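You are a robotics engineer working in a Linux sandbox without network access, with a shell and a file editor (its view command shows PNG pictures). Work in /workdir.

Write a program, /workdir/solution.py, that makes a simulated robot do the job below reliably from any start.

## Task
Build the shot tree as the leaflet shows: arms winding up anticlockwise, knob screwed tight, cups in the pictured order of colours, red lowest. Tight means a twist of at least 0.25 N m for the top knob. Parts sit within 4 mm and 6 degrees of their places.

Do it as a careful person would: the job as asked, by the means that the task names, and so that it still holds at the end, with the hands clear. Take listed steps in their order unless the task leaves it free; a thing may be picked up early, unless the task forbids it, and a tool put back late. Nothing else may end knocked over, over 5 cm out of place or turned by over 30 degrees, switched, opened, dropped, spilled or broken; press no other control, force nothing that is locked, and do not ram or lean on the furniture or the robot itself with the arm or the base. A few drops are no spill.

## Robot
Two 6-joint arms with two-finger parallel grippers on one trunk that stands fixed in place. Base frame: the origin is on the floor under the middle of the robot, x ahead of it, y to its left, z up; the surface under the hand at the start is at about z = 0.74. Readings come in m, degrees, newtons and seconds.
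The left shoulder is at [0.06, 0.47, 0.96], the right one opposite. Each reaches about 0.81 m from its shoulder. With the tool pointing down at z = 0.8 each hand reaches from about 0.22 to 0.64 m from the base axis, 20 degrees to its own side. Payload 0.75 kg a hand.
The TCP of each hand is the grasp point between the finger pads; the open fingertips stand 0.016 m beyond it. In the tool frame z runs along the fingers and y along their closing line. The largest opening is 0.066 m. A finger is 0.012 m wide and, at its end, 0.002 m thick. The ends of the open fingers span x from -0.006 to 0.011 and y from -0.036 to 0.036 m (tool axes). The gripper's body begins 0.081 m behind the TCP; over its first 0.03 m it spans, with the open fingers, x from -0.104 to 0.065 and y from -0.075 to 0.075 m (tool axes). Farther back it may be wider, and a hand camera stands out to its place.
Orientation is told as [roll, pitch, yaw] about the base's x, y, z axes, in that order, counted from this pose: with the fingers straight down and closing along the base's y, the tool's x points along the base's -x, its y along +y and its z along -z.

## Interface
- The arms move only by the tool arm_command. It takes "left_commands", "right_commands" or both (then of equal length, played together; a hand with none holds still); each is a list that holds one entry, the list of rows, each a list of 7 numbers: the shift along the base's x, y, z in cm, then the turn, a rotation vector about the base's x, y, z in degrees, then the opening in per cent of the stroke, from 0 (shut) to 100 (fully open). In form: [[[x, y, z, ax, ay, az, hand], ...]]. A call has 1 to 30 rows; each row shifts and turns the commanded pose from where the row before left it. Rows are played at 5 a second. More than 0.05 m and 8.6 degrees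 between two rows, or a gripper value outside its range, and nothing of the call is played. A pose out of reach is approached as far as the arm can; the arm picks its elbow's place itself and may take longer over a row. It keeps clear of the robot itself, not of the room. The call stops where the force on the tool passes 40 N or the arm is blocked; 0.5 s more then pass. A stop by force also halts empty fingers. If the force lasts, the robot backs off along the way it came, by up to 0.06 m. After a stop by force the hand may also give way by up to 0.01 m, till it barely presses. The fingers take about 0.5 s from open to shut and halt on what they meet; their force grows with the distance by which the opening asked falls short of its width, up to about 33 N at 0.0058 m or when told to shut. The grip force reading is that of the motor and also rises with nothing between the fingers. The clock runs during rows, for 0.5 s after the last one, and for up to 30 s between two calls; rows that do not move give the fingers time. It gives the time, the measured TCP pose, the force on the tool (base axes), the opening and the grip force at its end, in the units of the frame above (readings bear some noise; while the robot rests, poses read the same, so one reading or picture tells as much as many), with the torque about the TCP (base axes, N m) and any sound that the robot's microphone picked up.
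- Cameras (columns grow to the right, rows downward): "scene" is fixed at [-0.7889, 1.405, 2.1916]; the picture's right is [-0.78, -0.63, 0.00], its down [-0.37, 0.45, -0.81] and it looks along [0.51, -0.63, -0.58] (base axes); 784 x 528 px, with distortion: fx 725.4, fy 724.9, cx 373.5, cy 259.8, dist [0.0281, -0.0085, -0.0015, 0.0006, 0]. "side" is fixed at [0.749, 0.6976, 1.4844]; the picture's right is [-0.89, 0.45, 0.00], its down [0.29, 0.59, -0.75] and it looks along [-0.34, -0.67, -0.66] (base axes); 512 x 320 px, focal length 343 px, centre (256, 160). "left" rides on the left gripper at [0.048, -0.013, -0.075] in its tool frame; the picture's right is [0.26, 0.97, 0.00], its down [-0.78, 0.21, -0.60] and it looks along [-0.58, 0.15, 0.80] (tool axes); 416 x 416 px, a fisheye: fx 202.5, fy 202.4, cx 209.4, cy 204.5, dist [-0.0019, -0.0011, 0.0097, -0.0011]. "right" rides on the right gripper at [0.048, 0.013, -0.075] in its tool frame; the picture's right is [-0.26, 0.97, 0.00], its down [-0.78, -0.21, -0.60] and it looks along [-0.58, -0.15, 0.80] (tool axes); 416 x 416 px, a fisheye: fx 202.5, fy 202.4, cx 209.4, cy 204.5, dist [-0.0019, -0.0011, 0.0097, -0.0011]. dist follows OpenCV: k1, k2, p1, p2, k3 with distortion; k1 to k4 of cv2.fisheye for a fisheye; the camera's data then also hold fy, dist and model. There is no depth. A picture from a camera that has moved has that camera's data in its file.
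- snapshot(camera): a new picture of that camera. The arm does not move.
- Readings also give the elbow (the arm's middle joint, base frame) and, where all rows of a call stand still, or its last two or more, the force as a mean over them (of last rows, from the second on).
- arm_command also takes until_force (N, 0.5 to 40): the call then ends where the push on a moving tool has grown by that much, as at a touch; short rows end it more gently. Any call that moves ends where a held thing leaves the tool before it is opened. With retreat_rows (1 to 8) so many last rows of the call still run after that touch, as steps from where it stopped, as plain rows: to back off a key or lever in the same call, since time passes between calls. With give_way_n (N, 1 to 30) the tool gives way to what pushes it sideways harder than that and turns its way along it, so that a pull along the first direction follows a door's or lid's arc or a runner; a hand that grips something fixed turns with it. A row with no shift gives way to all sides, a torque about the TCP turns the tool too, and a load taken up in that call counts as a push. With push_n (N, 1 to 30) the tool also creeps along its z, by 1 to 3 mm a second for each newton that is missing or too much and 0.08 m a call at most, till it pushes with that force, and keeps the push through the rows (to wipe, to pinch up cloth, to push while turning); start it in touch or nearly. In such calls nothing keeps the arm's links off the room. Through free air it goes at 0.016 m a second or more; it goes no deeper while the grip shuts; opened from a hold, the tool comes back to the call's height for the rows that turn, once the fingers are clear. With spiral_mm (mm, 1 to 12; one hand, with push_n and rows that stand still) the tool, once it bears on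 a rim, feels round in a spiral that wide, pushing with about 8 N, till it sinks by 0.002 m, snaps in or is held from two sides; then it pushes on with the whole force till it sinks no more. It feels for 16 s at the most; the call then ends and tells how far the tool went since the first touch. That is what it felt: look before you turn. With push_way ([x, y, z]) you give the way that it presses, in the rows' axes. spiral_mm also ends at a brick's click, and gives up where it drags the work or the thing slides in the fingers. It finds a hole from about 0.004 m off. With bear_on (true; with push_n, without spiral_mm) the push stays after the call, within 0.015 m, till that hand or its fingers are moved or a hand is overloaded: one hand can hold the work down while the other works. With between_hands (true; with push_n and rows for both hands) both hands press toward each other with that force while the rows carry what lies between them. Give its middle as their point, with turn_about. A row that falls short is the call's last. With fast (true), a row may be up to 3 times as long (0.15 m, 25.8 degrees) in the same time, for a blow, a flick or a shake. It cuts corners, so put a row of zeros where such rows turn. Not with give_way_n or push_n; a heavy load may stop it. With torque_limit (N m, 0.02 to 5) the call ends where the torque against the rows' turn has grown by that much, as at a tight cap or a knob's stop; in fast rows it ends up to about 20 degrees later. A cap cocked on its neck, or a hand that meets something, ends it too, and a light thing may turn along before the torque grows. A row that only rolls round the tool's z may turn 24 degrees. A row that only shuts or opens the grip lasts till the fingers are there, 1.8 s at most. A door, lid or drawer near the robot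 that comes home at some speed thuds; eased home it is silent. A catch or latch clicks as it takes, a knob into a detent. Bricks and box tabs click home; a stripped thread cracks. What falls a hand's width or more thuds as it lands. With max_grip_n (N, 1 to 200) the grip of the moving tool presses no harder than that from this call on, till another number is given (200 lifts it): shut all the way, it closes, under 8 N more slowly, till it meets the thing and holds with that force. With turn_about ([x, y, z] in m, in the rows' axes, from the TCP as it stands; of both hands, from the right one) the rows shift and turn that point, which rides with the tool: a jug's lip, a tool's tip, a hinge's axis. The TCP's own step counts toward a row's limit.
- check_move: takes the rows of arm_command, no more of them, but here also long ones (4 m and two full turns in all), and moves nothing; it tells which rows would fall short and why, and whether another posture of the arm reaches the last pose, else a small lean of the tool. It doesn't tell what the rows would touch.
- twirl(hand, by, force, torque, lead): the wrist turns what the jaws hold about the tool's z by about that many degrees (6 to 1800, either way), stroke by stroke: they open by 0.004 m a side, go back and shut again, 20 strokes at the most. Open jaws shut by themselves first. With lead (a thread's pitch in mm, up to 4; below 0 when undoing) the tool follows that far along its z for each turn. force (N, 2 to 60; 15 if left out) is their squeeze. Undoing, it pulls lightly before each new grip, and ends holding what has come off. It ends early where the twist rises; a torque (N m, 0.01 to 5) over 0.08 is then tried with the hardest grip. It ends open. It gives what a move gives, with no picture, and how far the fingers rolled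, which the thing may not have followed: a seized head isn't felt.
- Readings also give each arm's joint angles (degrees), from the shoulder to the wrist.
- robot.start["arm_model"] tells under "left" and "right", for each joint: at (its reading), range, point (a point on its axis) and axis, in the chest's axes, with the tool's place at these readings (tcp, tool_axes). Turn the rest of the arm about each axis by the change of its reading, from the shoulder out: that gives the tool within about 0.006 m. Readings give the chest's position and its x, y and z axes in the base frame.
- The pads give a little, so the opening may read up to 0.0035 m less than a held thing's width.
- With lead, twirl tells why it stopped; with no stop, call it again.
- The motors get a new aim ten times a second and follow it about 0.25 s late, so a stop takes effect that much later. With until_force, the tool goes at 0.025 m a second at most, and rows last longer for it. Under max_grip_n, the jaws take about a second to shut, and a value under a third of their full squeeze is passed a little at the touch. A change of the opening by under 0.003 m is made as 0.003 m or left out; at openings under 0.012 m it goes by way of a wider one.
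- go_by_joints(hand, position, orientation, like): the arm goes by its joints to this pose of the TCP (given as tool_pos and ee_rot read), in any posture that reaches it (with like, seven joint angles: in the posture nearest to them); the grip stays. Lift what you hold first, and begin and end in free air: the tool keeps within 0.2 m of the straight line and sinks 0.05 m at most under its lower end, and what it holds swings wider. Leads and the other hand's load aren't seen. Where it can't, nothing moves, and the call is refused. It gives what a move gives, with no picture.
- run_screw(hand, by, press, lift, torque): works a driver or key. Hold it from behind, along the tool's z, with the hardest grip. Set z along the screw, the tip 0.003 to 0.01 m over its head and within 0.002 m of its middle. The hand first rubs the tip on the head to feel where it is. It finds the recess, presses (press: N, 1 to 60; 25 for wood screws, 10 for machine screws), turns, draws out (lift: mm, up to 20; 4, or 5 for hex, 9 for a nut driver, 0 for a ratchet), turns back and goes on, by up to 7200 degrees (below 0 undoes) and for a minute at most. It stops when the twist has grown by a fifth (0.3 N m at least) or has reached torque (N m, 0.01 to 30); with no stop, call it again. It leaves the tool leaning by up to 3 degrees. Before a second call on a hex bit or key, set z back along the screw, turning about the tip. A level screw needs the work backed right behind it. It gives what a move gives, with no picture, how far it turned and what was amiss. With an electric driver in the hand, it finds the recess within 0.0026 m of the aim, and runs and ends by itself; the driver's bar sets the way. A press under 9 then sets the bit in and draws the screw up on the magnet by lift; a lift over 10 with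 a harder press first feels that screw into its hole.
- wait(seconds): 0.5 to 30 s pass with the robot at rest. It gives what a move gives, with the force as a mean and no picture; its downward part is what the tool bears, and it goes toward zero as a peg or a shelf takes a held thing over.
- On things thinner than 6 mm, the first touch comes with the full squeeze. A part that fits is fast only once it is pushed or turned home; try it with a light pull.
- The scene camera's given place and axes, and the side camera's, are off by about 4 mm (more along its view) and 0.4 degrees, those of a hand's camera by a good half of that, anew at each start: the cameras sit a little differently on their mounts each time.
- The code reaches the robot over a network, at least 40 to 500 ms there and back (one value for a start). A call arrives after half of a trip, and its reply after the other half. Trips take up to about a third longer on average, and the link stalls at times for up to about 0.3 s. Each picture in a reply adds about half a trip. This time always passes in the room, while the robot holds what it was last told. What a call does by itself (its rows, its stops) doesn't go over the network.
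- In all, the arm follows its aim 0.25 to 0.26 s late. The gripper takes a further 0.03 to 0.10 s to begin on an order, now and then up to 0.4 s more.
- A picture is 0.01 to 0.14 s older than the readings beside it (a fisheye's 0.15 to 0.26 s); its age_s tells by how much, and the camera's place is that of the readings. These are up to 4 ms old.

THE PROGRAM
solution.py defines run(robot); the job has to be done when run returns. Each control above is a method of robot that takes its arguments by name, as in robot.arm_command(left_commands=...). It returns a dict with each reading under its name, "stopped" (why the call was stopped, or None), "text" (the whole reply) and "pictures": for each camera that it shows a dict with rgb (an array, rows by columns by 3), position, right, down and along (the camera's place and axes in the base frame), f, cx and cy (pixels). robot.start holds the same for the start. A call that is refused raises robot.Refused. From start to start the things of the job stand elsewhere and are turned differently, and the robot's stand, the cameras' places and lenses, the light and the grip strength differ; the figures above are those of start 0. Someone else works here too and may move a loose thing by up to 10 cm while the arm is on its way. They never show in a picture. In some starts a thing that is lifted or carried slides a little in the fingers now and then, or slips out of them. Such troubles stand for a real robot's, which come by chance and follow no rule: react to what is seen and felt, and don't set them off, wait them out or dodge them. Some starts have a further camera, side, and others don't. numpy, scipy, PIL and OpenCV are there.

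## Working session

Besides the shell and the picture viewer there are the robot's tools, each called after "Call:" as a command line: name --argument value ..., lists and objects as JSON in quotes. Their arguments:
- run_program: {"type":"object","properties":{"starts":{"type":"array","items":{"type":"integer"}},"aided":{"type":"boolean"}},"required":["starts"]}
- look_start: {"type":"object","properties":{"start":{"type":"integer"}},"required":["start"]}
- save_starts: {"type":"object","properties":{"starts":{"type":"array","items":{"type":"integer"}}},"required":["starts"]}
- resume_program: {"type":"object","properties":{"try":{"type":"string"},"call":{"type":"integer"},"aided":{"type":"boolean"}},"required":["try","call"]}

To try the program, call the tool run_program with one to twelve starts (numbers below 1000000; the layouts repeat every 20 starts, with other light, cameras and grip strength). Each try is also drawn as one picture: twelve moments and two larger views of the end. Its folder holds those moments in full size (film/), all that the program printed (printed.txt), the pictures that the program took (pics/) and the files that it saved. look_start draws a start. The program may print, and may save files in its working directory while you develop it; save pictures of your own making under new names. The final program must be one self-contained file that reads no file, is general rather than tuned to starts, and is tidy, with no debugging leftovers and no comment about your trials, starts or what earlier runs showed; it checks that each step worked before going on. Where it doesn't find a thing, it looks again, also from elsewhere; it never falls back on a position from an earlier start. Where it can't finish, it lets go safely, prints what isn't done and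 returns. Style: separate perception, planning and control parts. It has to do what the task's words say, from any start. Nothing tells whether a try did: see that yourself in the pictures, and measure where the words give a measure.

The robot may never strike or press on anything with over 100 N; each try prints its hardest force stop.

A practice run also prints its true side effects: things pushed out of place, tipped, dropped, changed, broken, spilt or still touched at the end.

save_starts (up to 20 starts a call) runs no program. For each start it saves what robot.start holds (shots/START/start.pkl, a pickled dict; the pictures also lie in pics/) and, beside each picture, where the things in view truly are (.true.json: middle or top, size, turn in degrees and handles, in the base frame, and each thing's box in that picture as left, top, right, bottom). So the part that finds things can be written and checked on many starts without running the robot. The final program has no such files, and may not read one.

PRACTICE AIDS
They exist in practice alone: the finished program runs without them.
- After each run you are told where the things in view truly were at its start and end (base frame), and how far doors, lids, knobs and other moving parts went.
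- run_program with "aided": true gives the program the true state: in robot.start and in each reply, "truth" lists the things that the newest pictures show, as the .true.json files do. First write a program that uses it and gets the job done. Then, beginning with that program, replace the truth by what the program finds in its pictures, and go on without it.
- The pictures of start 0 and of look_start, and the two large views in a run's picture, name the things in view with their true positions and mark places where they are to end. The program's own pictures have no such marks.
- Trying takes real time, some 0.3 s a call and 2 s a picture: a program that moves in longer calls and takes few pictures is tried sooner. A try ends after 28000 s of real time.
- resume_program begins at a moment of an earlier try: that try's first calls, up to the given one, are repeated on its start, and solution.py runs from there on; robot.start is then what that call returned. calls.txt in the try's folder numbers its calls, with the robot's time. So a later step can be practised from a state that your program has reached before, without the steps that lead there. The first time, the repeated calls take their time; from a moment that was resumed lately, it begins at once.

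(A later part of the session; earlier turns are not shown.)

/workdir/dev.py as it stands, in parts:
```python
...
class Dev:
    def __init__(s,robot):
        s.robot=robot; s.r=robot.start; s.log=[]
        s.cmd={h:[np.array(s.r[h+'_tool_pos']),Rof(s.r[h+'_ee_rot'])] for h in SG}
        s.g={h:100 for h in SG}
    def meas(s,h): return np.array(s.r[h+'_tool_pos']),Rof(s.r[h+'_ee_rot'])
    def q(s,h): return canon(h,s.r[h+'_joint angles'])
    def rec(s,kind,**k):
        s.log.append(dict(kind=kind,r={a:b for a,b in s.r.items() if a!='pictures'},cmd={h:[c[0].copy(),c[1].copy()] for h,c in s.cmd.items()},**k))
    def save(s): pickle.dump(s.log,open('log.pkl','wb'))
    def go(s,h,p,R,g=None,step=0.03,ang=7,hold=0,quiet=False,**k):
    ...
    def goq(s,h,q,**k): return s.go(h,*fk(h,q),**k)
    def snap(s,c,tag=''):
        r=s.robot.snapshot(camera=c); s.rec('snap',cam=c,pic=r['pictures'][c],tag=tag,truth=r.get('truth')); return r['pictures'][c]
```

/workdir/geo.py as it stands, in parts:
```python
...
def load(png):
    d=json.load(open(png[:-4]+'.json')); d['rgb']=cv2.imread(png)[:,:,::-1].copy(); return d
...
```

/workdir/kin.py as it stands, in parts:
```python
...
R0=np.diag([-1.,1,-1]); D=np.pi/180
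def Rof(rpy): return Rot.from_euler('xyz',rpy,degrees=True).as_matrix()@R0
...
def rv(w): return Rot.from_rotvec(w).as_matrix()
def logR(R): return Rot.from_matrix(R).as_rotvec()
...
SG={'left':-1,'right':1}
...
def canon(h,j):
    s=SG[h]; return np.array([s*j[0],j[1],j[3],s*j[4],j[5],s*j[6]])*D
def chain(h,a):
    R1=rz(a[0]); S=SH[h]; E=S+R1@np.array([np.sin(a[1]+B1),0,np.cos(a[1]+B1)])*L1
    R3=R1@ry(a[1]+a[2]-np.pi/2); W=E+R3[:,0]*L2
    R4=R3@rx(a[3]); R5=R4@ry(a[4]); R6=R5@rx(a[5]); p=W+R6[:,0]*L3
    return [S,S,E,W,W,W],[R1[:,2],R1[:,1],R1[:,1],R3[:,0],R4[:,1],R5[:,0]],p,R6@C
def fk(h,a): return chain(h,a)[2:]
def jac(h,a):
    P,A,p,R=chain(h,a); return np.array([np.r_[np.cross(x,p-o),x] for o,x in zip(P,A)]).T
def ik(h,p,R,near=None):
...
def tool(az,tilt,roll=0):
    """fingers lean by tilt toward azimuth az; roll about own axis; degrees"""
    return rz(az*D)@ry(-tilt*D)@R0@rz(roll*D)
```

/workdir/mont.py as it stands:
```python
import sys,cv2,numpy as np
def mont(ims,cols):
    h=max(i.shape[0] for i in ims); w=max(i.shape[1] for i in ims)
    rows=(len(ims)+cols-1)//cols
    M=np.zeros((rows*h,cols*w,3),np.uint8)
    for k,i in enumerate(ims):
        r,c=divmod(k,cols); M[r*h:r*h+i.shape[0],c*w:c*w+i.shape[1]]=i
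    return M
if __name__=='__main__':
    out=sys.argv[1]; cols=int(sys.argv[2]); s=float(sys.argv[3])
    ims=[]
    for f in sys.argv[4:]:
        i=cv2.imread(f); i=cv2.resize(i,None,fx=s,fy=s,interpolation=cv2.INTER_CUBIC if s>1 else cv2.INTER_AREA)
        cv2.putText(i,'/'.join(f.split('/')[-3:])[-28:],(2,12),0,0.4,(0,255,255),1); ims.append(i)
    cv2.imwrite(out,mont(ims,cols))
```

```bash
cd /workdir; cat > an1.py <<'E'
import pickle,sys
from kin import *
import matplotlib
E
python3 -c "import matplotlib" 2>&1; cat > plot.py <<'E'
import numpy as np,cv2
from mont import mont
def panel(series,title='',w=460,h=330,lines=False):
    im=np.full((h,w,3),255,np.uint8); X=np.concatenate([np.asarray(s[0],float) for s in series]); Y=np.concatenate([np.asarray(s[1],float) for s in series])
    x0,x1,y0,y1=X.min(),X.max()+1e-9,Y.min(),Y.max()+1e-9
    f=lambda x,y:(int(45+(x-x0)/(x1-x0)*(w-55)),int(h-20-(y-y0)/(y1-y0)*(h-40)))
    for t in np.linspace(0,1,5):
        y=y0+t*(y1-y0); x=x0+t*(x1-x0); cv2.putText(im,'%.3g'%y,(0,f(x0,y)[1]),0,0.35,(0,0,0)); cv2.putText(im,'%.3g'%x,(f(x,y0)[0]-14,h-4),0,0.35,(0,0,0))
    if y0<0<y1: cv2.line(im,f(x0,0),f(x1,0),(200,200,200))
    if x0<0<x1: cv2.line(im,f(0,y0),f(0,y1),(200,200,200))
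    cols=[(255,0,0),(0,0,255),(0,150,0),(0,150,255),(150,0,150),(100,100,0),(0,0,0)]
    for k,s in enumerate(series):
        pts=[f(x,y) for x,y in zip(s[0],s[1])]
        for p in pts: cv2.circle(im,p,2,cols[k%7],-1)
        if lines: cv2.polylines(im,[np.array(pts)],False,cols[k%7])
    cv2.putText(im,title,(50,14),0,0.45,(0,0,0)); return im
E
cat > an1.py <<'E'
import pickle,sys
from kin import *
from plot import *
S1=[[] for _ in range(6)];S2=[[] for _ in range(6)];S3=[[] for _ in range(6)]
for run in ['003_start0','003_start5']:
    L=pickle.load(open(f'runs/{run}/log.pkl','rb'))
    for h in SG:
        G=[e for e in L if e['kind']=='go' and e['h']==h]
        qm=np.array([canon(h,e['r'][h+'_joint angles']) for e in G]); qc=np.array([ik(h,*e['cmd'][h],near=q) for e,q in zip(G,qm)])
        tau=np.array([jac(h,q).T@np.r_[e['r'][h+'_ft_force'],e['r'][h+'_ft_torque']] for e,q in zip(G,qm)])
        for j in range(6):
            S1[j].append((np.clip(np.diff(qm[:,j])/D,-5,5),(qm-qc)[1:,j]/D)); S2[j].append(((qm-qc)[:,j]/D,tau[:,j]))
cv2.imwrite('v/a.png',mont([panel(S1[j],f'j{j} err vs motion') for j in range(6)]+[panel(S2[j],f'j{j} tau vs err') for j in range(6)],3))
E
python3 an1.py; sed -n 1,12p runs/003_start0/calls.txt
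```

```text
Traceback (most recent call last):
  File "<string>", line 1, in <module>
    import matplotlib
ModuleNotFoundError: No module named 'matplotlib'
1 2.2 s arm_command
2 3.8 s arm_command
3 3.8 s snapshot
4 4.7 s arm_command
5 6.0 s arm_command
6 6.8 s arm_command
7 6.9 s snapshot
8 8.8 s arm_command
9 8.8 s snapshot
10 9.7 s arm_command
11 11.1 s arm_command
12 12.2 s arm_command
```

View /workdir/v/a.png

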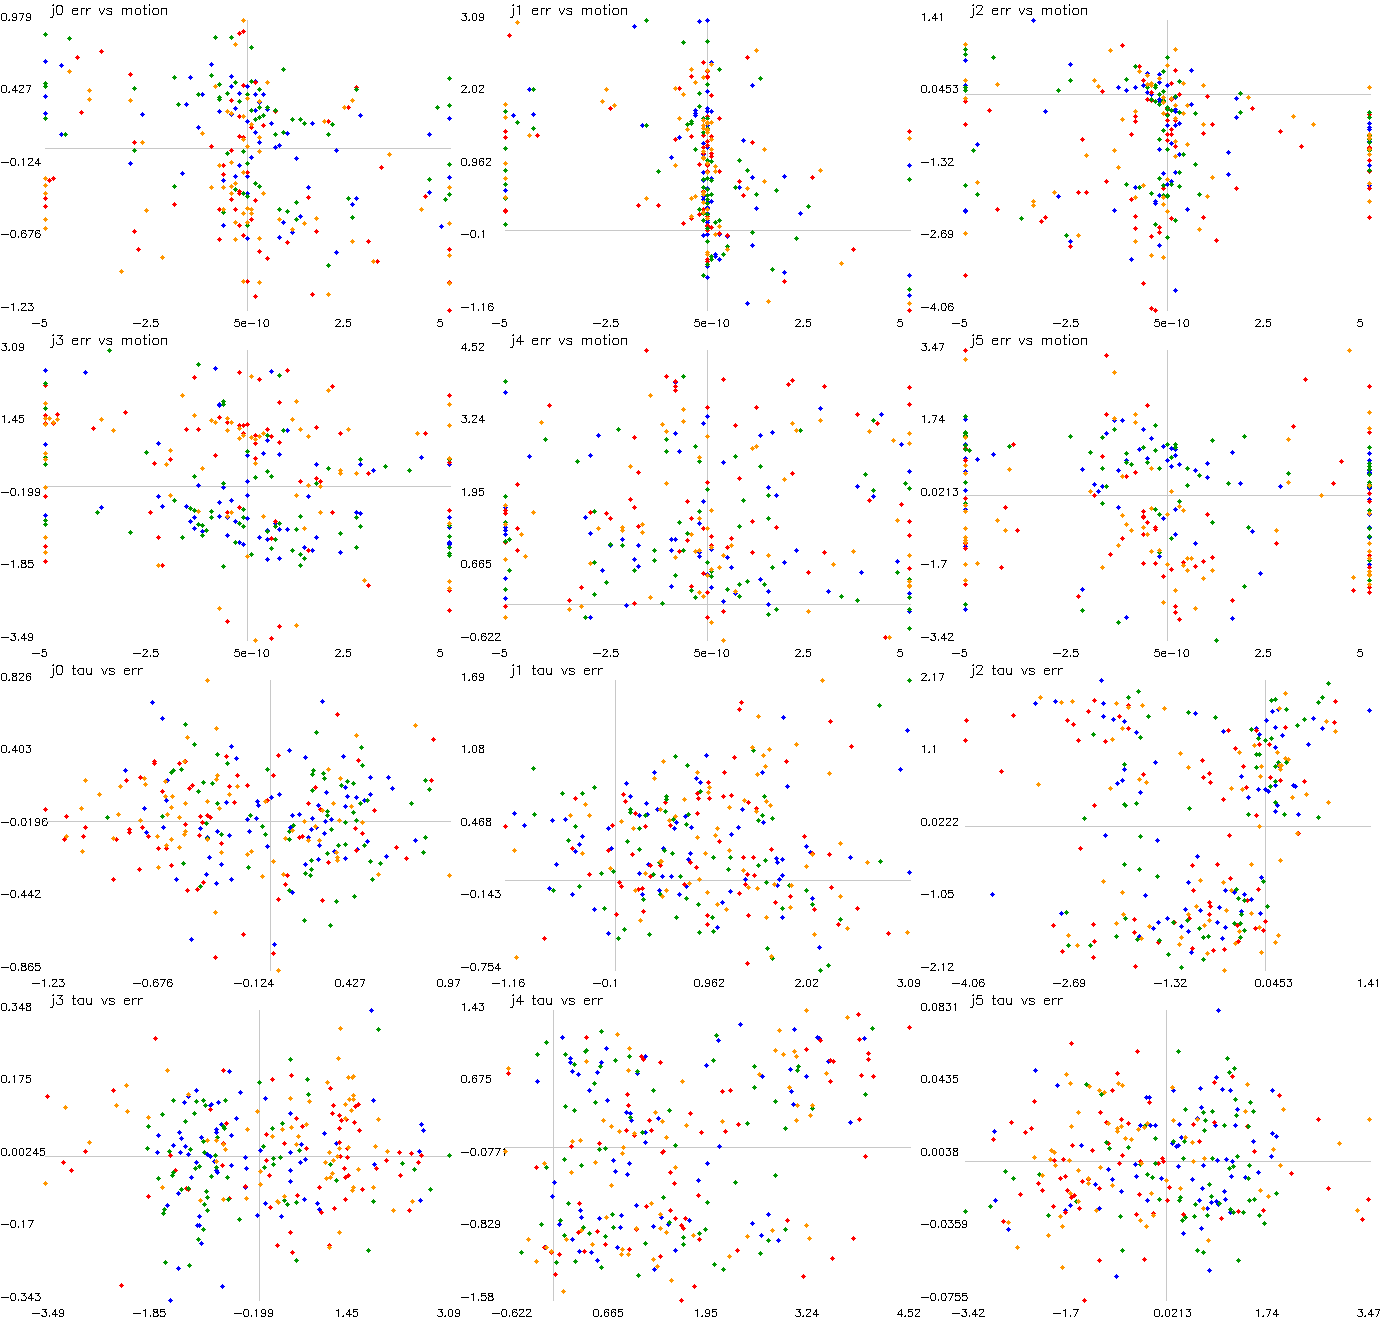

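```bash
cd /workdir; python3 - <<'E'
s=open('dev.py').read()
s=s.replace("        s.g={h:100 for h in SG}\n","        s.g={h:100 for h in SG}\n        for h in SG: s.cmd[h][1]=R0.copy()\n")
s+='''    def wait(s,t,h='right'):
        s.r=s.robot.wait(seconds=t); s.rec('wait',h=h)
import sys
def main(robot,f):
    d=Dev(robot); out=sys.stdout; sys.stdout=open('out.txt','w',buffering=1)
    try: f(d)
    finally: d.save(); sys.stdout=out
'''
open('dev.py','w').write(s)
E
cat > solution.py <<'E'
import sys; sys.path.insert(0,'/workdir')
from dev import *
def f(d):
    h='right'; p=np.array([0.42,-0.15,0.98]); R=tool(45,30,0)
    d.go(h,p,R)
    for t in (0.5,1,3): d.wait(t)
    for ax in range(3):
        for sg,n in ((1,8),(-1,12),(1,4)):
            for k in range(n):
                p=p+np.eye(3)[ax]*0.003*sg; d.go(h,p,R)
        d.wait(2)
    for ax in range(3):
        for sg,n in ((1,4),(-1,8),(1,4)):
            for k in range(n):
                R=rv(np.eye(3)[ax]*D*sg)@R; d.go(h,p,R)
    d.go(h,p+[0,0,0.05],R); d.wait(1); d.wait(3)
    d.go(h,p,R); d.wait(1); d.wait(3)
    for k in range(4): d.go(h,p,R)
def run(robot): main(robot,f)
E
```

```text
(no output)
```

Call:
run_program --starts '[0]'

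```text
start 0: the program ran to its end; ended at 127 s after 137 calls; force stops 0; side effects: none; picture: runs/004_start0/film.png
truly, at the start (base frame, m): tree arm middle [0.305, 0.145, 0.75], turned 78.0 degrees; red shot cup middle [0.278, -0.439, 0.768], turned -15.0 degrees; tree arm middle [0.301, -0.27, 0.75], turned -52.0 degrees; orange shot cup middle [0.51, 0.302, 0.768], turned 92.0 degrees; tree arm middle [0.416, 0.19, 0.75], turned -120.0 degrees; yellow shot cup middle [0.608, -0.3, 0.768], turned 170.0 degrees; tree arm middle [0.409, -0.277, 0.75], turned -97.0 degrees; green shot cup middle [0.347, 0.368, 0.768], turned -111.0 degrees; tree arm middle [0.621, 0.022, 0.75], turned -72.0 degrees; teal shot cup middle [0.375, -0.423, 0.768], turned 168.0 degrees; tree arm middle [0.528, -0.207, 0.75], turned 90.0 degrees; blue shot cup middle [0.651, 0.315, 0.768], turned 21.0 degrees; tree arm middle [0.586, 0.186, 0.75], turned 117.0 degrees; purple shot cup middle [0.466, -0.402, 0.768], turned 168.0 degrees; tree arm middle [0.603, -0.14, 0.75], turned 86.0 degrees; pink shot cup middle [0.437, 0.42, 0.768], turned 134.0 degrees
truly, at the end (base frame, m): tree arm middle [0.305, 0.145, 0.75], turned 78.0 degrees; red shot cup middle [0.278, -0.439, 0.768], turned -15.0 degrees; tree arm middle [0.301, -0.27, 0.75], turned -52.0 degrees; orange shot cup middle [0.51, 0.302, 0.768], turned 92.0 degrees; tree arm middle [0.416, 0.19, 0.75], turned -120.0 degrees; yellow shot cup middle [0.608, -0.3, 0.768], turned 170.0 degrees; tree arm middle [0.409, -0.277, 0.75], turned -97.0 degrees; green shot cup middle [0.347, 0.368, 0.768], turned -111.0 degrees; tree arm middle [0.621, 0.022, 0.75], turned -72.0 degrees; teal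 shot cup middle [0.375, -0.423, 0.768], turned 168.0 degrees; tree arm middle [0.528, -0.207, 0.75], turned 90.0 degrees; blue shot cup middle [0.651, 0.315, 0.768], turned 21.0 degrees; tree arm middle [0.586, 0.186, 0.75], turned 117.0 degrees; purple shot cup middle [0.466, -0.402, 0.768], turned 168.0 degrees; tree arm middle [0.603, -0.14, 0.75], turned 86.0 degrees; pink shot cup middle [0.437, 0.42, 0.768], turned 134.0 degrees
```

```bash
cd /workdir; cat > an2.py <<'E'
import pickle,sys
from kin import *
from plot import *
L=pickle.load(open(sys.argv[1]+'/log.pkl','rb')); h='right'
G=[e for e in L if e['kind']!='snap']
pm=np.array([e['r'][h+'_tool_pos'] for e in G]); pc=np.array([e['cmd'][h][0] for e in G])
wm=np.array([logR(Rof(e['r'][h+'_ee_rot'])@G[0]['cmd'][h][1].T) for e in G])/D; wc=np.array([logR(e['cmd'][h][1]@G[0]['cmd'][h][1].T) for e in G])/D
qm=np.array([canon(h,e['r'][h+'_joint angles']) for e in G]); qc=np.array([ik(h,*e['cmd'][h],near=q) for e,q in zip(G,qm)])
n=np.arange(len(G)); P=[]
for j in range(3): P.append(panel([(n,(pc-pc[0])[:,j]*1e3),(n,(pm-pc[0])[:,j]*1e3)],'xyz'[j],w=620,h=300,lines=True))
for j in range(3): P.append(panel([(n,wc[:,j]),(n,wm[:,j])],'r'+'xyz'[j],w=620,h=300,lines=True))
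for j in range(6): P.append(panel([(n,qc[:,j]/D),(n,qm[:,j]/D)],f'j{j}',w=620,h=300,lines=True))
cv2.imwrite('v/a.png',mont(P,3))
E
python3 an2.py runs/004_start0
```

```text
(no output)
```

View /workdir/v/a.png

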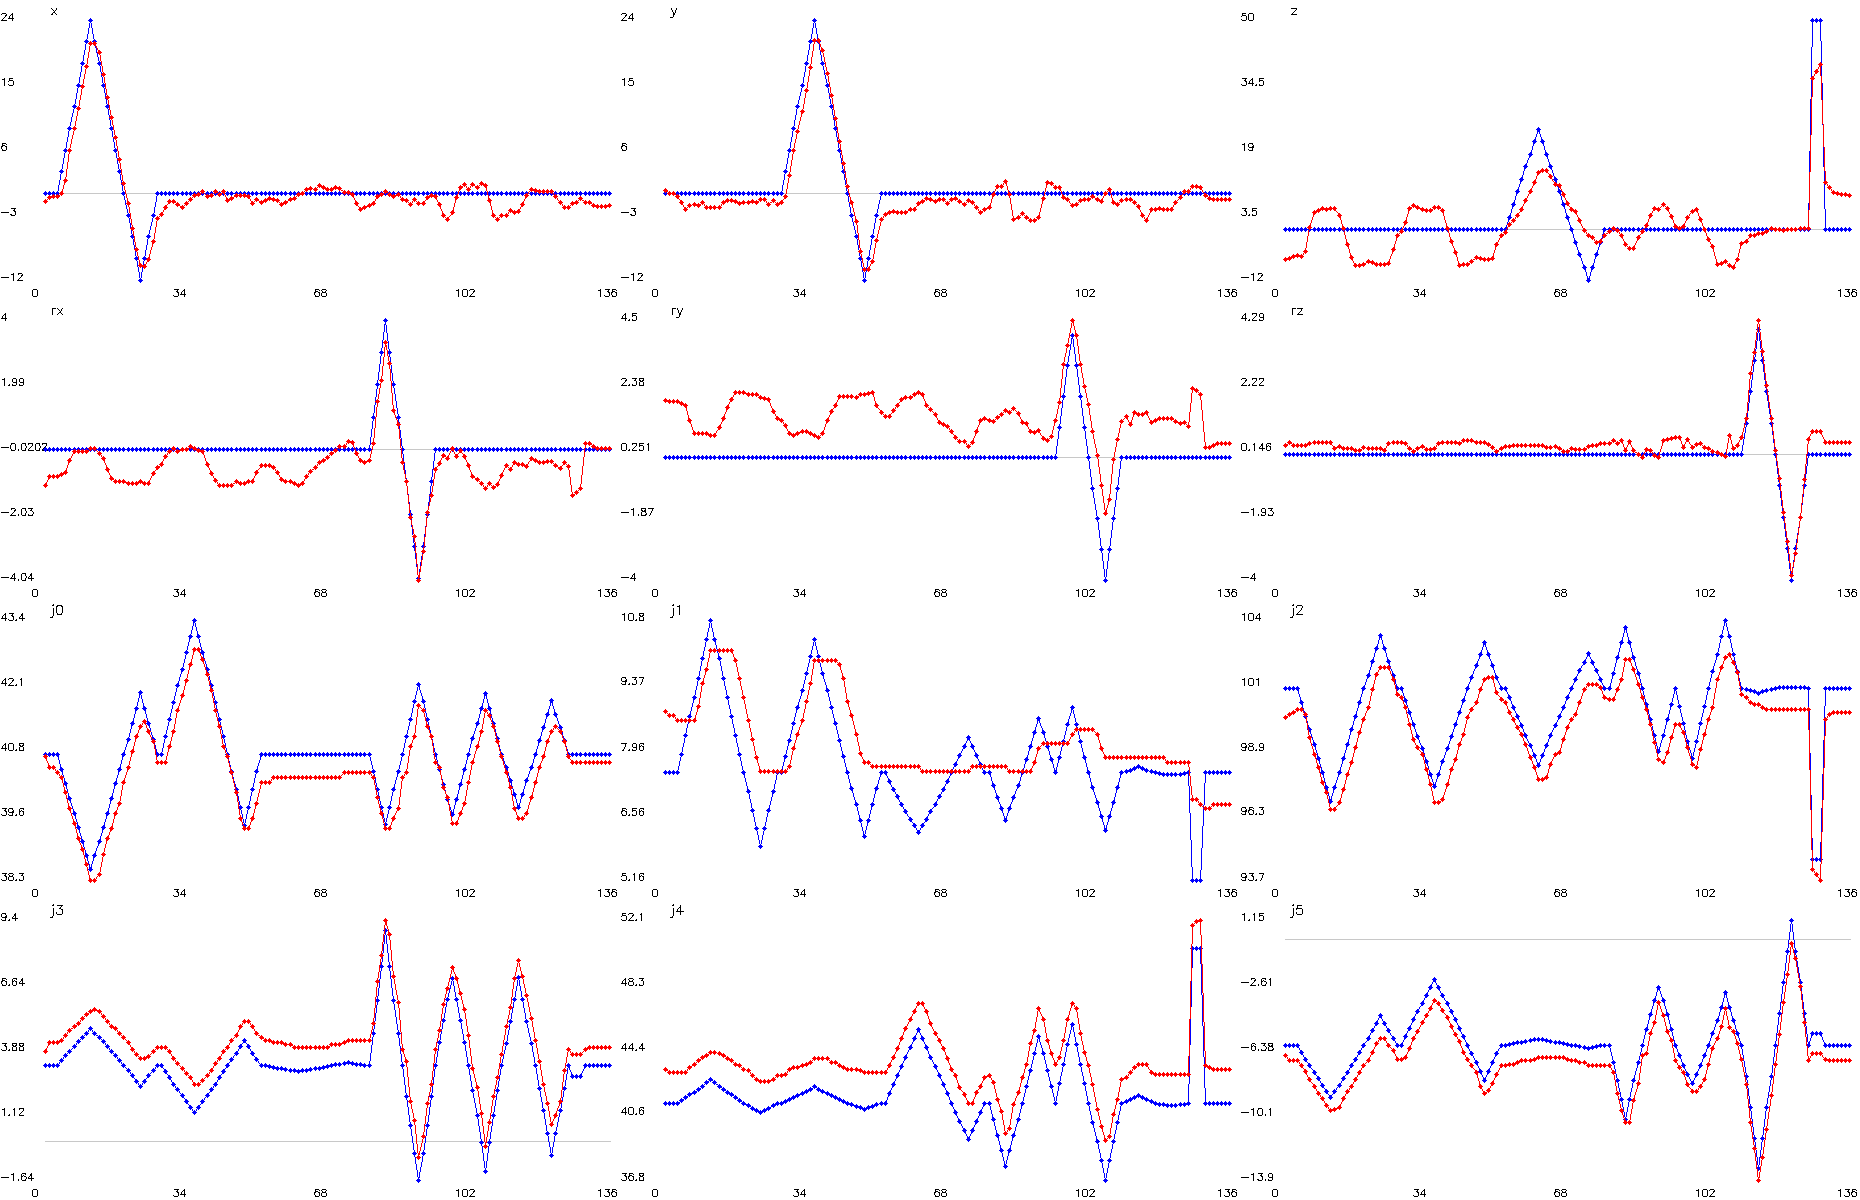

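```bash
cd /workdir; cat > an3.py <<'E'
import pickle,sys
from kin import *
from plot import *
from scipy.optimize import least_squares
np.set_printoptions(precision=3,suppress=True,linewidth=200)
def feats(h,q):
    P,A,p,R=chain(h,q); F=np.zeros((6,4))
    for j in range(6):
        F[j]=[np.cross(A[j],P[2]-P[j])[2]*(j<2),np.cross(A[j],P[3]-P[j])[2]*(j<3),np.cross(A[j],R[:,2])[2],np.cross(A[j],R[:,0])[2]]
    return F
PP=[]
for run in ['003_start0','003_start5']:
    L=pickle.load(open(f'runs/{run}/log.pkl','rb')); st=pickle.load(open(f'shots/{run.split("start")[1]}/start.pkl','rb'))
    for h in SG:
        G=[e for e in L if e['kind']=='go' and e['h']==h]
        prev=[np.array(st[h+'_tool_pos']),Rof(st[h+'_ee_rot'])]; q=canon(h,st[h+'_joint angles']); paths=[]
        for e in G:
            p,R=e['cmd'][h]; w=logR(R@prev[1].T); path=[]
            for t in np.linspace(0,1,12)[1:]:
                q2=ik(h,prev[0]+(p-prev[0])*t,rv(w*t)@prev[1],near=q); q=q if q2 is None else q2; path.append(q)
            paths.append(path); prev=[p,R]
        paths=np.array(paths)/D; qm=np.array([canon(h,e['r'][h+'_joint angles']) for e in G])/D
        F=np.array([feats(h,q*D) for q in qm])
        for j in range(6):
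            def res(x,full=False):
                y=paths[0,0,j]; out=[]
                for pa in paths[:,:,j]:
                    for c in pa: y=np.clip(y,c-x[0],c+x[0])
                    out.append(y)
                r=qm[:,j]-np.array(out)-x[1]-F[:,j]@x[2:]
                return r if full else np.r_[r,x[2:]*0.01]
            s=least_squares(res,[0.5,0,0,0,0,0]); print(run,h,j,s.x,'rms %.2f'%res(s.x,1).std())
            if run=='003_start0': PP.append(panel([(np.arange(len(qm)),qm[:,j]-paths[:,-1,j]),(np.arange(len(qm)),res(s.x,1))],f'{h} {j}',w=600,h=280,lines=True))
cv2.imwrite('v/a.png',mont(PP,3))
E
python3 an3.py
```

```text
003_start0 left 0 [0.13  0.046 0.    0.    0.    0.   ] rms 0.37
003_start0 left 1 [ 0.875 -1.354  0.404 -5.45  -0.651 -0.505] rms 0.38
003_start0 left 2 [ 0.332  2.136  0.    11.79  -0.008  0.97 ] rms 0.66
003_start0 left 3 [ 0.215 -0.192 -0.    -0.    -2.032 -0.859] rms 0.85
003_start0 left 4 [ 0.286  1.811  0.    -0.     0.117 -1.263] rms 0.75
003_start0 left 5 [ 0.294  0.106 -0.     0.     0.     1.763] rms 1.08
003_start0 right 0 [ 0.22  -0.248  0.     0.     0.     0.   ] rms 0.48
003_start0 right 1 [ 0.727 -2.441  6.6   -9.996 -0.697 -0.505] rms 0.50
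003_start0 right 2 [ 0.08   0.834 -0.     8.697 -0.403  1.141] rms 0.89
003_start0 right 3 [ 0.52   0.332  0.    -0.    -1.199 -0.971] rms 1.30
003_start0 right 4 [-1.412  3.722 -0.    -0.     0.449 -1.199] rms 1.11
003_start0 right 5 [ 0.426 -0.558  0.     0.     0.     1.472] rms 1.42
003_start5 left 0 [0.13  0.146 0.    0.    0.    0.   ] rms 0.39
003_start5 left 1 [ 0.825 -0.765 -2.221 -3.017 -0.903 -0.445] rms 0.31
003_start5 left 2 [0.331 0.152 0.    4.338 0.278 0.993] rms 0.54
003_start5 left 3 [ 0.206 -0.264  0.    -0.    -1.863 -1.009] rms 0.85
003_start5 left 4 [ 0.333  1.72  -0.     0.    -0.038 -1.333] rms 0.67
003_start5 left 5 [0.299 0.166 0.    0.    0.    2.062] rms 1.13
003_start5 right 0 [ 0.203 -0.229  0.     0.     0.     0.   ] rms 0.46
003_start5 right 1 [ 0.79  -1.184  2.763 -5.843 -0.801 -0.524] rms 0.46
003_start5 right 2 [ 0.167  0.519 -0.     6.364 -0.487  1.091] rms 0.75
003_start5 right 3 [ 0.483  0.323  0.    -0.    -1.465 -0.92 ] rms 1.17
003_start5 right 4 [ 0.087  1.843  0.    -0.     0.377 -1.062] rms 0.97
003_start5 right 5 [ 0.421 -0.496  0.     0.     0.     1.19 ] rms 1.34
```

```bash
cd /workdir; cat > an3.py <<'E'
import pickle,sys
from kin import *
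from plot import *
from scipy.optimize import least_squares
np.set_printoptions(precision=3,suppress=True,linewidth=200)
def feats(h,q):
    P,A,p,R=chain(h,q); F=np.zeros((6,4))
    for j in range(6):
        F[j]=[np.cross(A[j],P[2]-P[j])[2]*(j<2),np.cross(A[j],P[3]-P[j])[2]*(j<3),np.cross(A[j],R[:,2])[2],np.cross(A[j],R[:,0])[2]]
    return F
PP=[]
for run in ['003_start0','003_start5']:
    L=pickle.load(open(f'runs/{run}/log.pkl','rb')); st=pickle.load(open(f'shots/{run.split("start")[1]}/start.pkl','rb'))
    for h in SG:
        G=[e for e in L if e['kind']=='go' and e['h']==h]
        prev=[np.array(st[h+'_tool_pos']),Rof(st[h+'_ee_rot'])]; q=canon(h,st[h+'_joint angles']); paths=[]
        for e in G:
            p,R=e['cmd'][h]; w=logR(R@prev[1].T); path=[]
            for t in np.linspace(0,1,12)[1:]:
                q2=ik(h,prev[0]+(p-prev[0])*t,rv(w*t)@prev[1],near=q); q=q if q2 is None else q2; path.append(q)
            paths.append(path); prev=[p,R]
        paths=np.array(paths)/D; qm=np.array([canon(h,e['r'][h+'_joint angles']) for e in G])/D
        F=np.array([feats(h,q*D) for q in qm])
        Ji=np.array([np.linalg.inv(jac(h,q*D))@np.block([[np.eye(3)*1e-3/D,np.zeros((3,3))],[np.zeros((3,3)),fk(h,q*D)[1]]]) for q in qm])
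        def res(x,full=False):
            y=paths[0,0]; out=[]
            for pa in paths:
                for c in pa: y=np.clip(y,c-x[:6],c+x[:6])
                out.append(y)
            r=qm-np.array(out)-Ji@x[6:12]
            return r if full else r.ravel()
        s=least_squares(res,np.r_[np.ones(6)*.3,np.zeros(6)]); print(run,h,s.x,'rms',res(s.x,1).std(0),st[h+'_ee_rot'])
        if run=='003_start0':
            for j in range(6): PP.append(panel([(np.arange(len(qm)),qm[:,j]-paths[:,-1,j]),(np.arange(len(qm)),res(s.x,1)[:,j])],f'{h} {j}',w=600,h=280,lines=True))
cv2.imwrite('v/a.png',mont(PP,3))
E
python3 an3.py
```

```text
003_start0 left [ 0.133  0.899  0.394  0.185  0.26   0.245  2.071 -2.966  4.946  0.722 -0.725  0.064] rms [0.145 0.382 0.293 0.197 0.23  0.283] [0.5, 0.6, 0.0]
003_start0 right [ 0.172  1.159  0.466  0.129  0.281  0.239  2.417  2.183  7.211 -1.193 -0.73  -0.164] rms [0.163 0.54  0.315 0.196 0.296 0.252] [-0.6, 0.4, 0.0]
003_start5 left [ 0.13   0.875  0.378  0.17   0.324  0.259  2.625 -2.015  4.587  0.695 -0.798 -0.043] rms [0.135 0.357 0.297 0.217 0.275 0.263] [0.5, 0.6, -0.1]
003_start5 right [ 0.15   1.159  0.555  0.166  0.342  0.242  2.178  2.115  5.133 -1.052 -0.694 -0.152] rms [0.18  0.554 0.283 0.23  0.269 0.315] [-0.5, 0.4, 0.1]
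```

View /workdir/v/a.png

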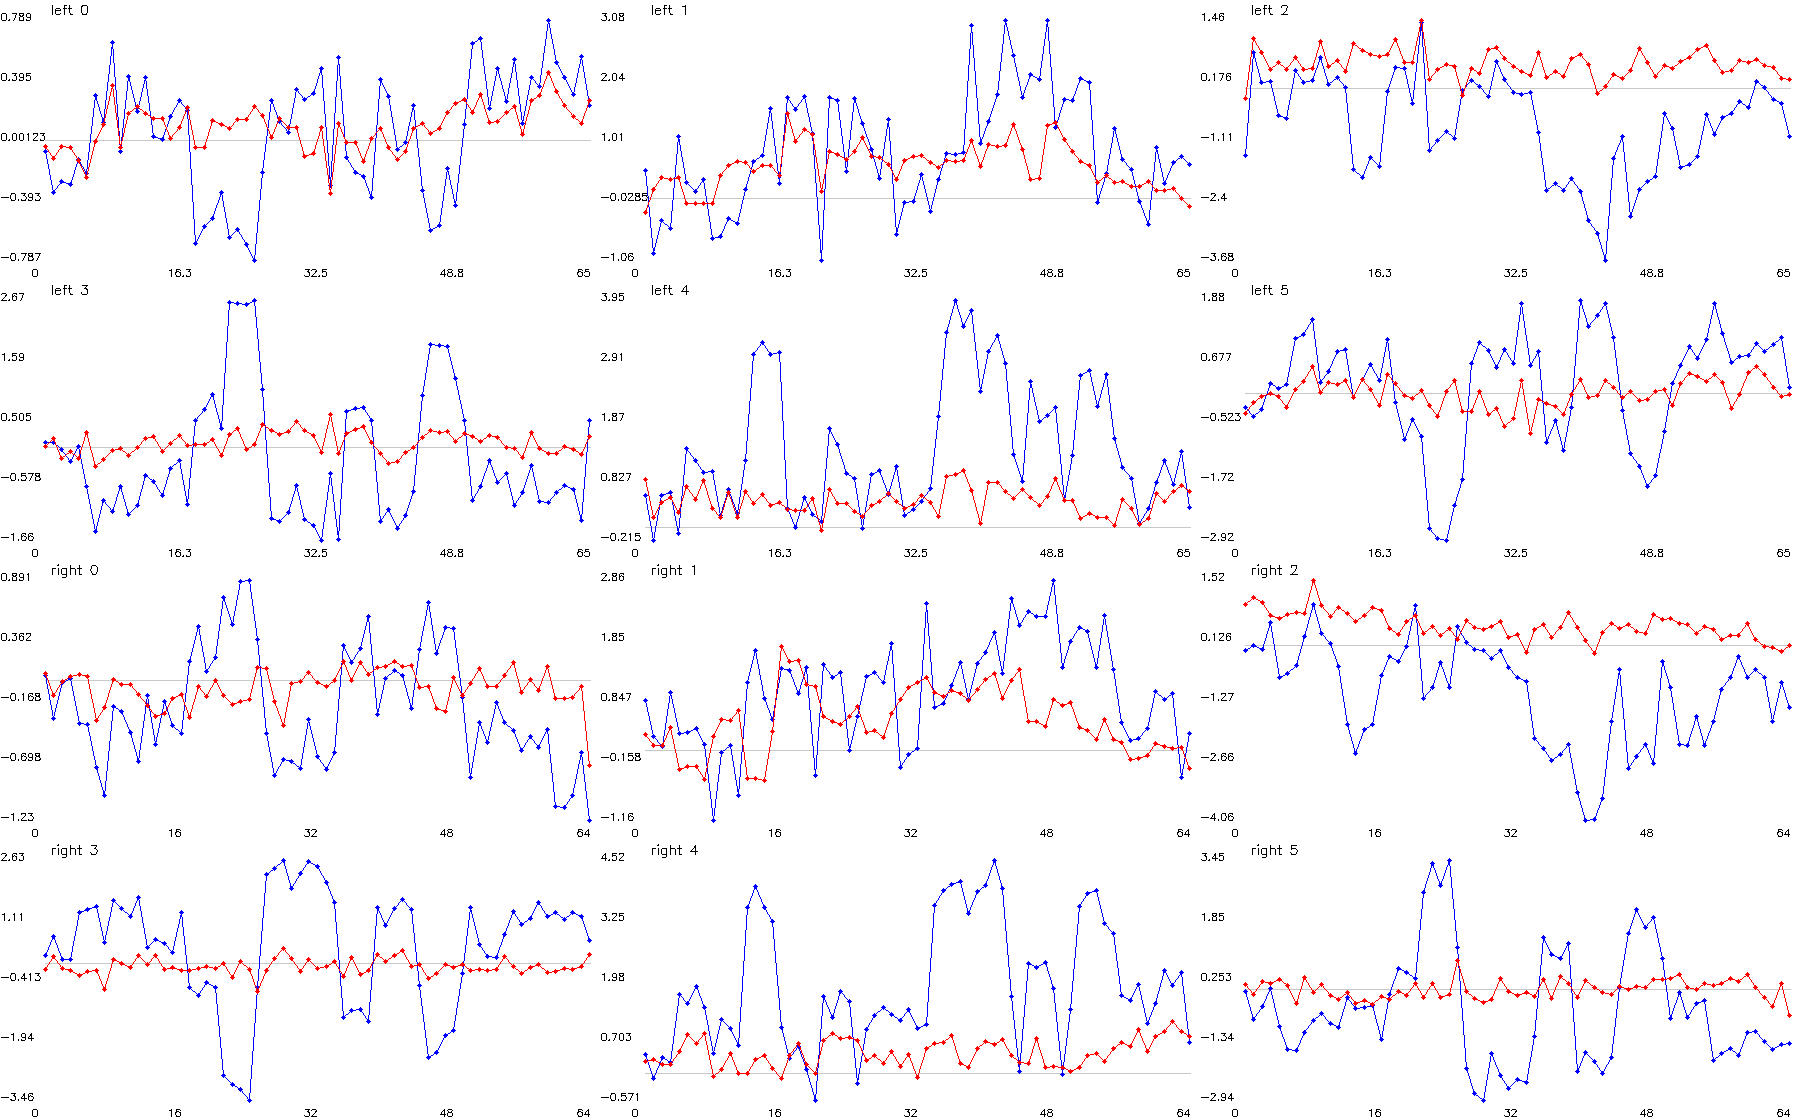

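```bash
cd /workdir; cat > an3.py <<'E'
import pickle,sys
from kin import *
from plot import *
from scipy.optimize import least_squares
np.set_printoptions(precision=3,suppress=True,linewidth=200)
def grav(h,q,m):
    P,A,p,R=chain(h,q); t=np.zeros(6)
    for j in range(6):
        v=m[0]*(P[2]-P[j])*(j<2)+m[1]*(P[3]-P[j])*(j<3)+m[2]*R[:,2]+m[3]*R[:,0]
        t[j]=-np.cross(A[j],v)[2]
    return t
PP=[]; data=[]
for run in ['003_start0','003_start5']:
    L=pickle.load(open(f'runs/{run}/log.pkl','rb')); st=pickle.load(open(f'shots/{run.split("start")[1]}/start.pkl','rb'))
    for h in SG:
        G=[e for e in L if e['kind']=='go' and e['h']==h]
        Rs=Rof(st[h+'_ee_rot']); fix=Rs.T@R0
        prev=[np.array(st[h+'_tool_pos']),R0]; q=canon(h,st[h+'_joint angles']); paths=[]
        for e in G:
            p,R=e['cmd'][h]; R=R@fix; w=logR(R@prev[1].T); path=[]
            for t in np.linspace(0,1,12)[1:]:
                q2=ik(h,prev[0]+(p-prev[0])*t,rv(w*t)@prev[1],near=q); q=q if q2 is None else q2; path.append(q)
            paths.append(path); prev=[p,R]
        paths=np.array(paths)/D; qm=np.array([canon(h,e['r'][h+'_joint angles']) for e in G])/D
        F=np.array([[grav(h,q*D,m) for m in np.eye(4)] for q in qm])
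        Ji=np.array([np.linalg.inv(jac(h,q*D))@np.block([[np.eye(3)*1e-3/D,np.zeros((3,3))],[np.zeros((3,3)),fk(h,q*D)[1]]]) for q in qm])
        def res(x,full=False):
            tau=np.einsum('nmj,m->nj',F,[x[12],1,x[13],x[14]])
            y=paths[0,0]; out=[]
            for pa,t in zip(paths,tau):
                f=x[:6]+x[21:27]*np.abs(t)
                for c in pa: y=np.clip(y,c-f,c+f)
                out.append(y)
            r=qm-np.array(out)-Ji@x[6:12]-tau*x[15:21]
            return r if full else np.r_[r.ravel(),x[15:]*0.01,(x[12:15]-[0.5,0.07,-0.01])*3]
        s=least_squares(res,np.r_[np.ones(6)*.3,np.zeros(6),0.5,0.07,0,np.ones(6),np.zeros(6)]); x=s.x
        print(run,h,'f',x[:6],'off',x[6:12],'m',x[12:15],'\n   sag',x[15:21],'fl',x[21:],'rms',res(s.x,1).std(0))
        if run=='003_start0':
            for j in range(6): PP.append(panel([(np.arange(len(qm)),qm[:,j]-paths[:,-1,j]),(np.arange(len(qm)),res(s.x,1)[:,j])],f'{h} {j}',w=600,h=280,lines=True))
cv2.imwrite('v/a.png',mont(PP,3))
E
python3 an3.py
```

```text
003_start0 left f [0.138 0.481 0.473 0.179 0.234 0.234] off [ 1.178 -2.183  7.992  0.223 -0.154  0.058] m [0.515 0.044 0.001] 
   sag [0.    2.193 1.919 7.015 6.01  2.157] fl [-0.     1.14  -0.224 -0.568  1.551  2.144] rms [0.142 0.158 0.245 0.165 0.222 0.27 ]
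003_start0 right f [0.187 0.613 0.852 0.132 0.271 0.223] off [ 0.181  0.434 10.931 -0.579 -0.394 -0.147] m [ 0.488  0.152 -0.047] 
   sag [0.    2.664 0.508 1.8   0.543 2.249] fl [-0.     0.999 -1.406  0.174 -0.929  5.224] rms [0.157 0.262 0.279 0.171 0.227 0.246]
003_start5 left f [0.138 0.398 0.234 0.147 0.339 0.255] off [ 1.36  -0.991  7.523  0.198 -0.227  0.049] m [ 0.499  0.044 -0.   ] 
   sag [-0.     2.339  1.347  7.278 10.583 -1.215] fl [-0.     1.2    0.737  6.3   -3.616  0.349] rms [0.136 0.166 0.244 0.178 0.222 0.249]
003_start5 right f [0.161 1.159 0.495 0.186 0.317 0.254] off [-0.237  0.204  9.08  -0.539 -0.348 -0.235] m [ 0.491  0.223 -0.013] 
   sag [ 0.     2.676  0.343  2.313 -0.061 -4.275] fl [-0.     0.044 -0.035  0.02  -0.418 -1.445] rms [0.172 0.292 0.232 0.189 0.184 0.301]
```

```bash
cd /workdir; cat >> dev.py <<'E'
def goj(d,h,p,R,**k):
    q0=ik(h,*d.cmd[h],near=d.q(h)); q=ik(h,np.array(p),R)
    if q is None: print('UNREACH',p); return
    n=int(np.ceil(np.abs(q-q0).max()/D/60))
    for i in range(n): d.goq(h,q0+(q-q0)*(i+1)/n,**k)
E
cat > solution.py <<'E'
import sys; sys.path.insert(0,'/workdir')
from dev import *
def f(d):
    h='right'; d.go('left',[0.2,0.3,1.0],tool(0,0))
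    P=np.array([0.472,-0.008,0.955])
    def view(p,R,tag,j=False):
        (goj(d,h,p,R,hold=2) if j else d.go(h,p,R,hold=2)); d.snap(h,tag)
    d.go(h,[0.4,-0.1,1.02],tool(48,30))
    for t,dz in ((40,0.06),(40,0.03),(60,0.03)):
        view(P+[0,0,dz],tool(48,t),'post')
    u=np.array([np.cos(48*D),np.sin(48*D),0])
    view(P+u*0.03+[0,0,0.025],tool(48,60),'post')
    view(P+u*0.0+[0,0,0.04],tool(48,40),'post')
    view(P-u*0.04+[0,0,0.04],tool(48,40),'post')
    view(P-u*0.04+[0,0,0.04],tool(48,40,180-20),'post',True)
    view(P+[0,0,0.035],tool(48,40,160),'post'); d.snap('side')
    view(P+u*0.03+[0,0,0.035],tool(48,40,160),'post')
    view(P-u*0.04+[0,0,0.04],tool(48,40,160),'post')
    view(P-u*0.04+[0,0,0.0],tool(48,50,0),'post',True)
    view(P-u*0.03+[0,0,-0.03],tool(48,55,0),'post')
    view(P-u*0.08+[0,0,-0.08],tool(48,30,0),'post')
    K=np.array([0.303,-0.035,0.76])
    view(K+[0,0,0.08],tool(60,0),'knob')
    view(K+[0,0,0.04],tool(60,0),'knob')
    view(K+[-0.015,-0.03,0.02],tool(60,25),'knob')
    view(K+[0.015,0.03,0.04],tool(60,-10),'knob')
    A=np.array([0.409,-0.277,0.75])
    d.go(h,A+[0,0,0.12],tool(83,0))
    view(A+[0,0,0.06],tool(83,0),'arm')
    view(A+[0,0.03,0.04],tool(83,0),'arm')
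    view(A+[0,0.09,0.04],tool(83,0),'arm')
    view(A+[0,0.0,0.07],tool(-7,0),'arm')
    view(A+[0,0.03,0.04],tool(-7,0),'arm')
    view(A+[-0.04,0.0,0.025],tool(-7,30),'arm')
    view(A+[-0.03,0.04,0.025],tool(-7,35),'arm')
    d.go(h,A+[0,0,0.12],tool(-7,0))
    Cc=np.array([0.608,-0.3,0.77])
    view(Cc+[-0.02,0,0.06],tool(0,20),'cup')
    view(Cc+[-0.04,0,0.02],tool(0,35),'cup')
def run(robot): main(robot,f)
E
```

```text
(no output)
```

Call:
run_program --starts '[0]' --aided true

```text
start 0: the program ran to its end; ended at 68 s after 61 calls; force stops 0; side effects: none; picture: runs/005_start0/film.png
truly, at the start (base frame, m): tree arm middle [0.305, 0.145, 0.75], turned 78.0 degrees; red shot cup middle [0.278, -0.439, 0.768], turned -15.0 degrees; tree arm middle [0.301, -0.27, 0.75], turned -52.0 degrees; orange shot cup middle [0.51, 0.302, 0.768], turned 92.0 degrees; tree arm middle [0.416, 0.19, 0.75], turned -120.0 degrees; yellow shot cup middle [0.608, -0.3, 0.768], turned 170.0 degrees; tree arm middle [0.409, -0.277, 0.75], turned -97.0 degrees; green shot cup middle [0.347, 0.368, 0.768], turned -111.0 degrees; tree arm middle [0.621, 0.022, 0.75], turned -72.0 degrees; teal shot cup middle [0.375, -0.423, 0.768], turned 168.0 degrees; tree arm middle [0.528, -0.207, 0.75], turned 90.0 degrees; blue shot cup middle [0.651, 0.315, 0.768], turned 21.0 degrees; tree arm middle [0.586, 0.186, 0.75], turned 117.0 degrees; purple shot cup middle [0.466, -0.402, 0.768], turned 168.0 degrees; tree arm middle [0.603, -0.14, 0.75], turned 86.0 degrees; pink shot cup middle [0.437, 0.42, 0.768], turned 134.0 degrees
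truly, at the end (base frame, m): tree arm middle [0.305, 0.145, 0.75], turned 78.0 degrees; red shot cup middle [0.278, -0.439, 0.768], turned -15.0 degrees; tree arm middle [0.301, -0.27, 0.75], turned -52.0 degrees; orange shot cup middle [0.51, 0.302, 0.768], turned 92.0 degrees; tree arm middle [0.416, 0.19, 0.75], turned -120.0 degrees; yellow shot cup middle [0.608, -0.3, 0.768], turned 170.0 degrees; tree arm middle [0.409, -0.277, 0.75], turned -97.0 degrees; green shot cup middle [0.347, 0.368, 0.768], turned -111.0 degrees; tree arm middle [0.621, 0.022, 0.75], turned -72.0 degrees; teal shot cup middle [0.375, -0.423, 0.768], turned 168.0 degrees; tree arm middle [0.528, -0.207, 0.75], turned 90.0 degrees; blue shot cup middle [0.651, 0.315, 0.768], turned 21.0 degrees; tree arm middle [0.586, 0.186, 0.75], turned 117.0 degrees; purple shot cup middle [0.466, -0.402, 0.768], turned 168.0 degrees; tree arm middle [0.603, -0.14, 0.75], turned 86.0 degrees; pink shot cup middle [0.437, 0.42, 0.768], turned 134.0 degrees
```

```bash
cd /workdir; cat > show.py <<'E'
import sys,pickle,cv2,glob,numpy as np
from mont import mont
run=glob.glob('runs/%03d*'%int(sys.argv[1]))[0] if sys.argv[1].isdigit() else sys.argv[1]
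L=[e for e in pickle.load(open(run+'/log.pkl','rb')) if e['kind']=='snap']
idx=eval(sys.argv[2]); s=float(sys.argv[3]); cols=int(sys.argv[4]); crop=eval(sys.argv[5]) if len(sys.argv)>5 else None
ims=[]
for i in idx:
    if i>=len(L): break
    im=L[i]['pic']['rgb'][:,:,::-1]
    if crop: im=im[crop[1]:crop[3],crop[0]:crop[2]]
    im=cv2.resize(im,None,fx=s,fy=s,interpolation=cv2.INTER_CUBIC if s>1 else cv2.INTER_AREA); cv2.putText(im,f"{i} {L[i]['tag']}",(2,14),0,0.5,(0,255,255)); ims.append(im)
cv2.imwrite('v/a.png',mont(ims,cols)); print(len(L))
E
python3 show.py 5 "[0,1,2,3,4,5,6,7,9,10,11,12]" 1.1 4; grep -c UNRE runs/005_start0/out.txt
```

```text
27
0
```

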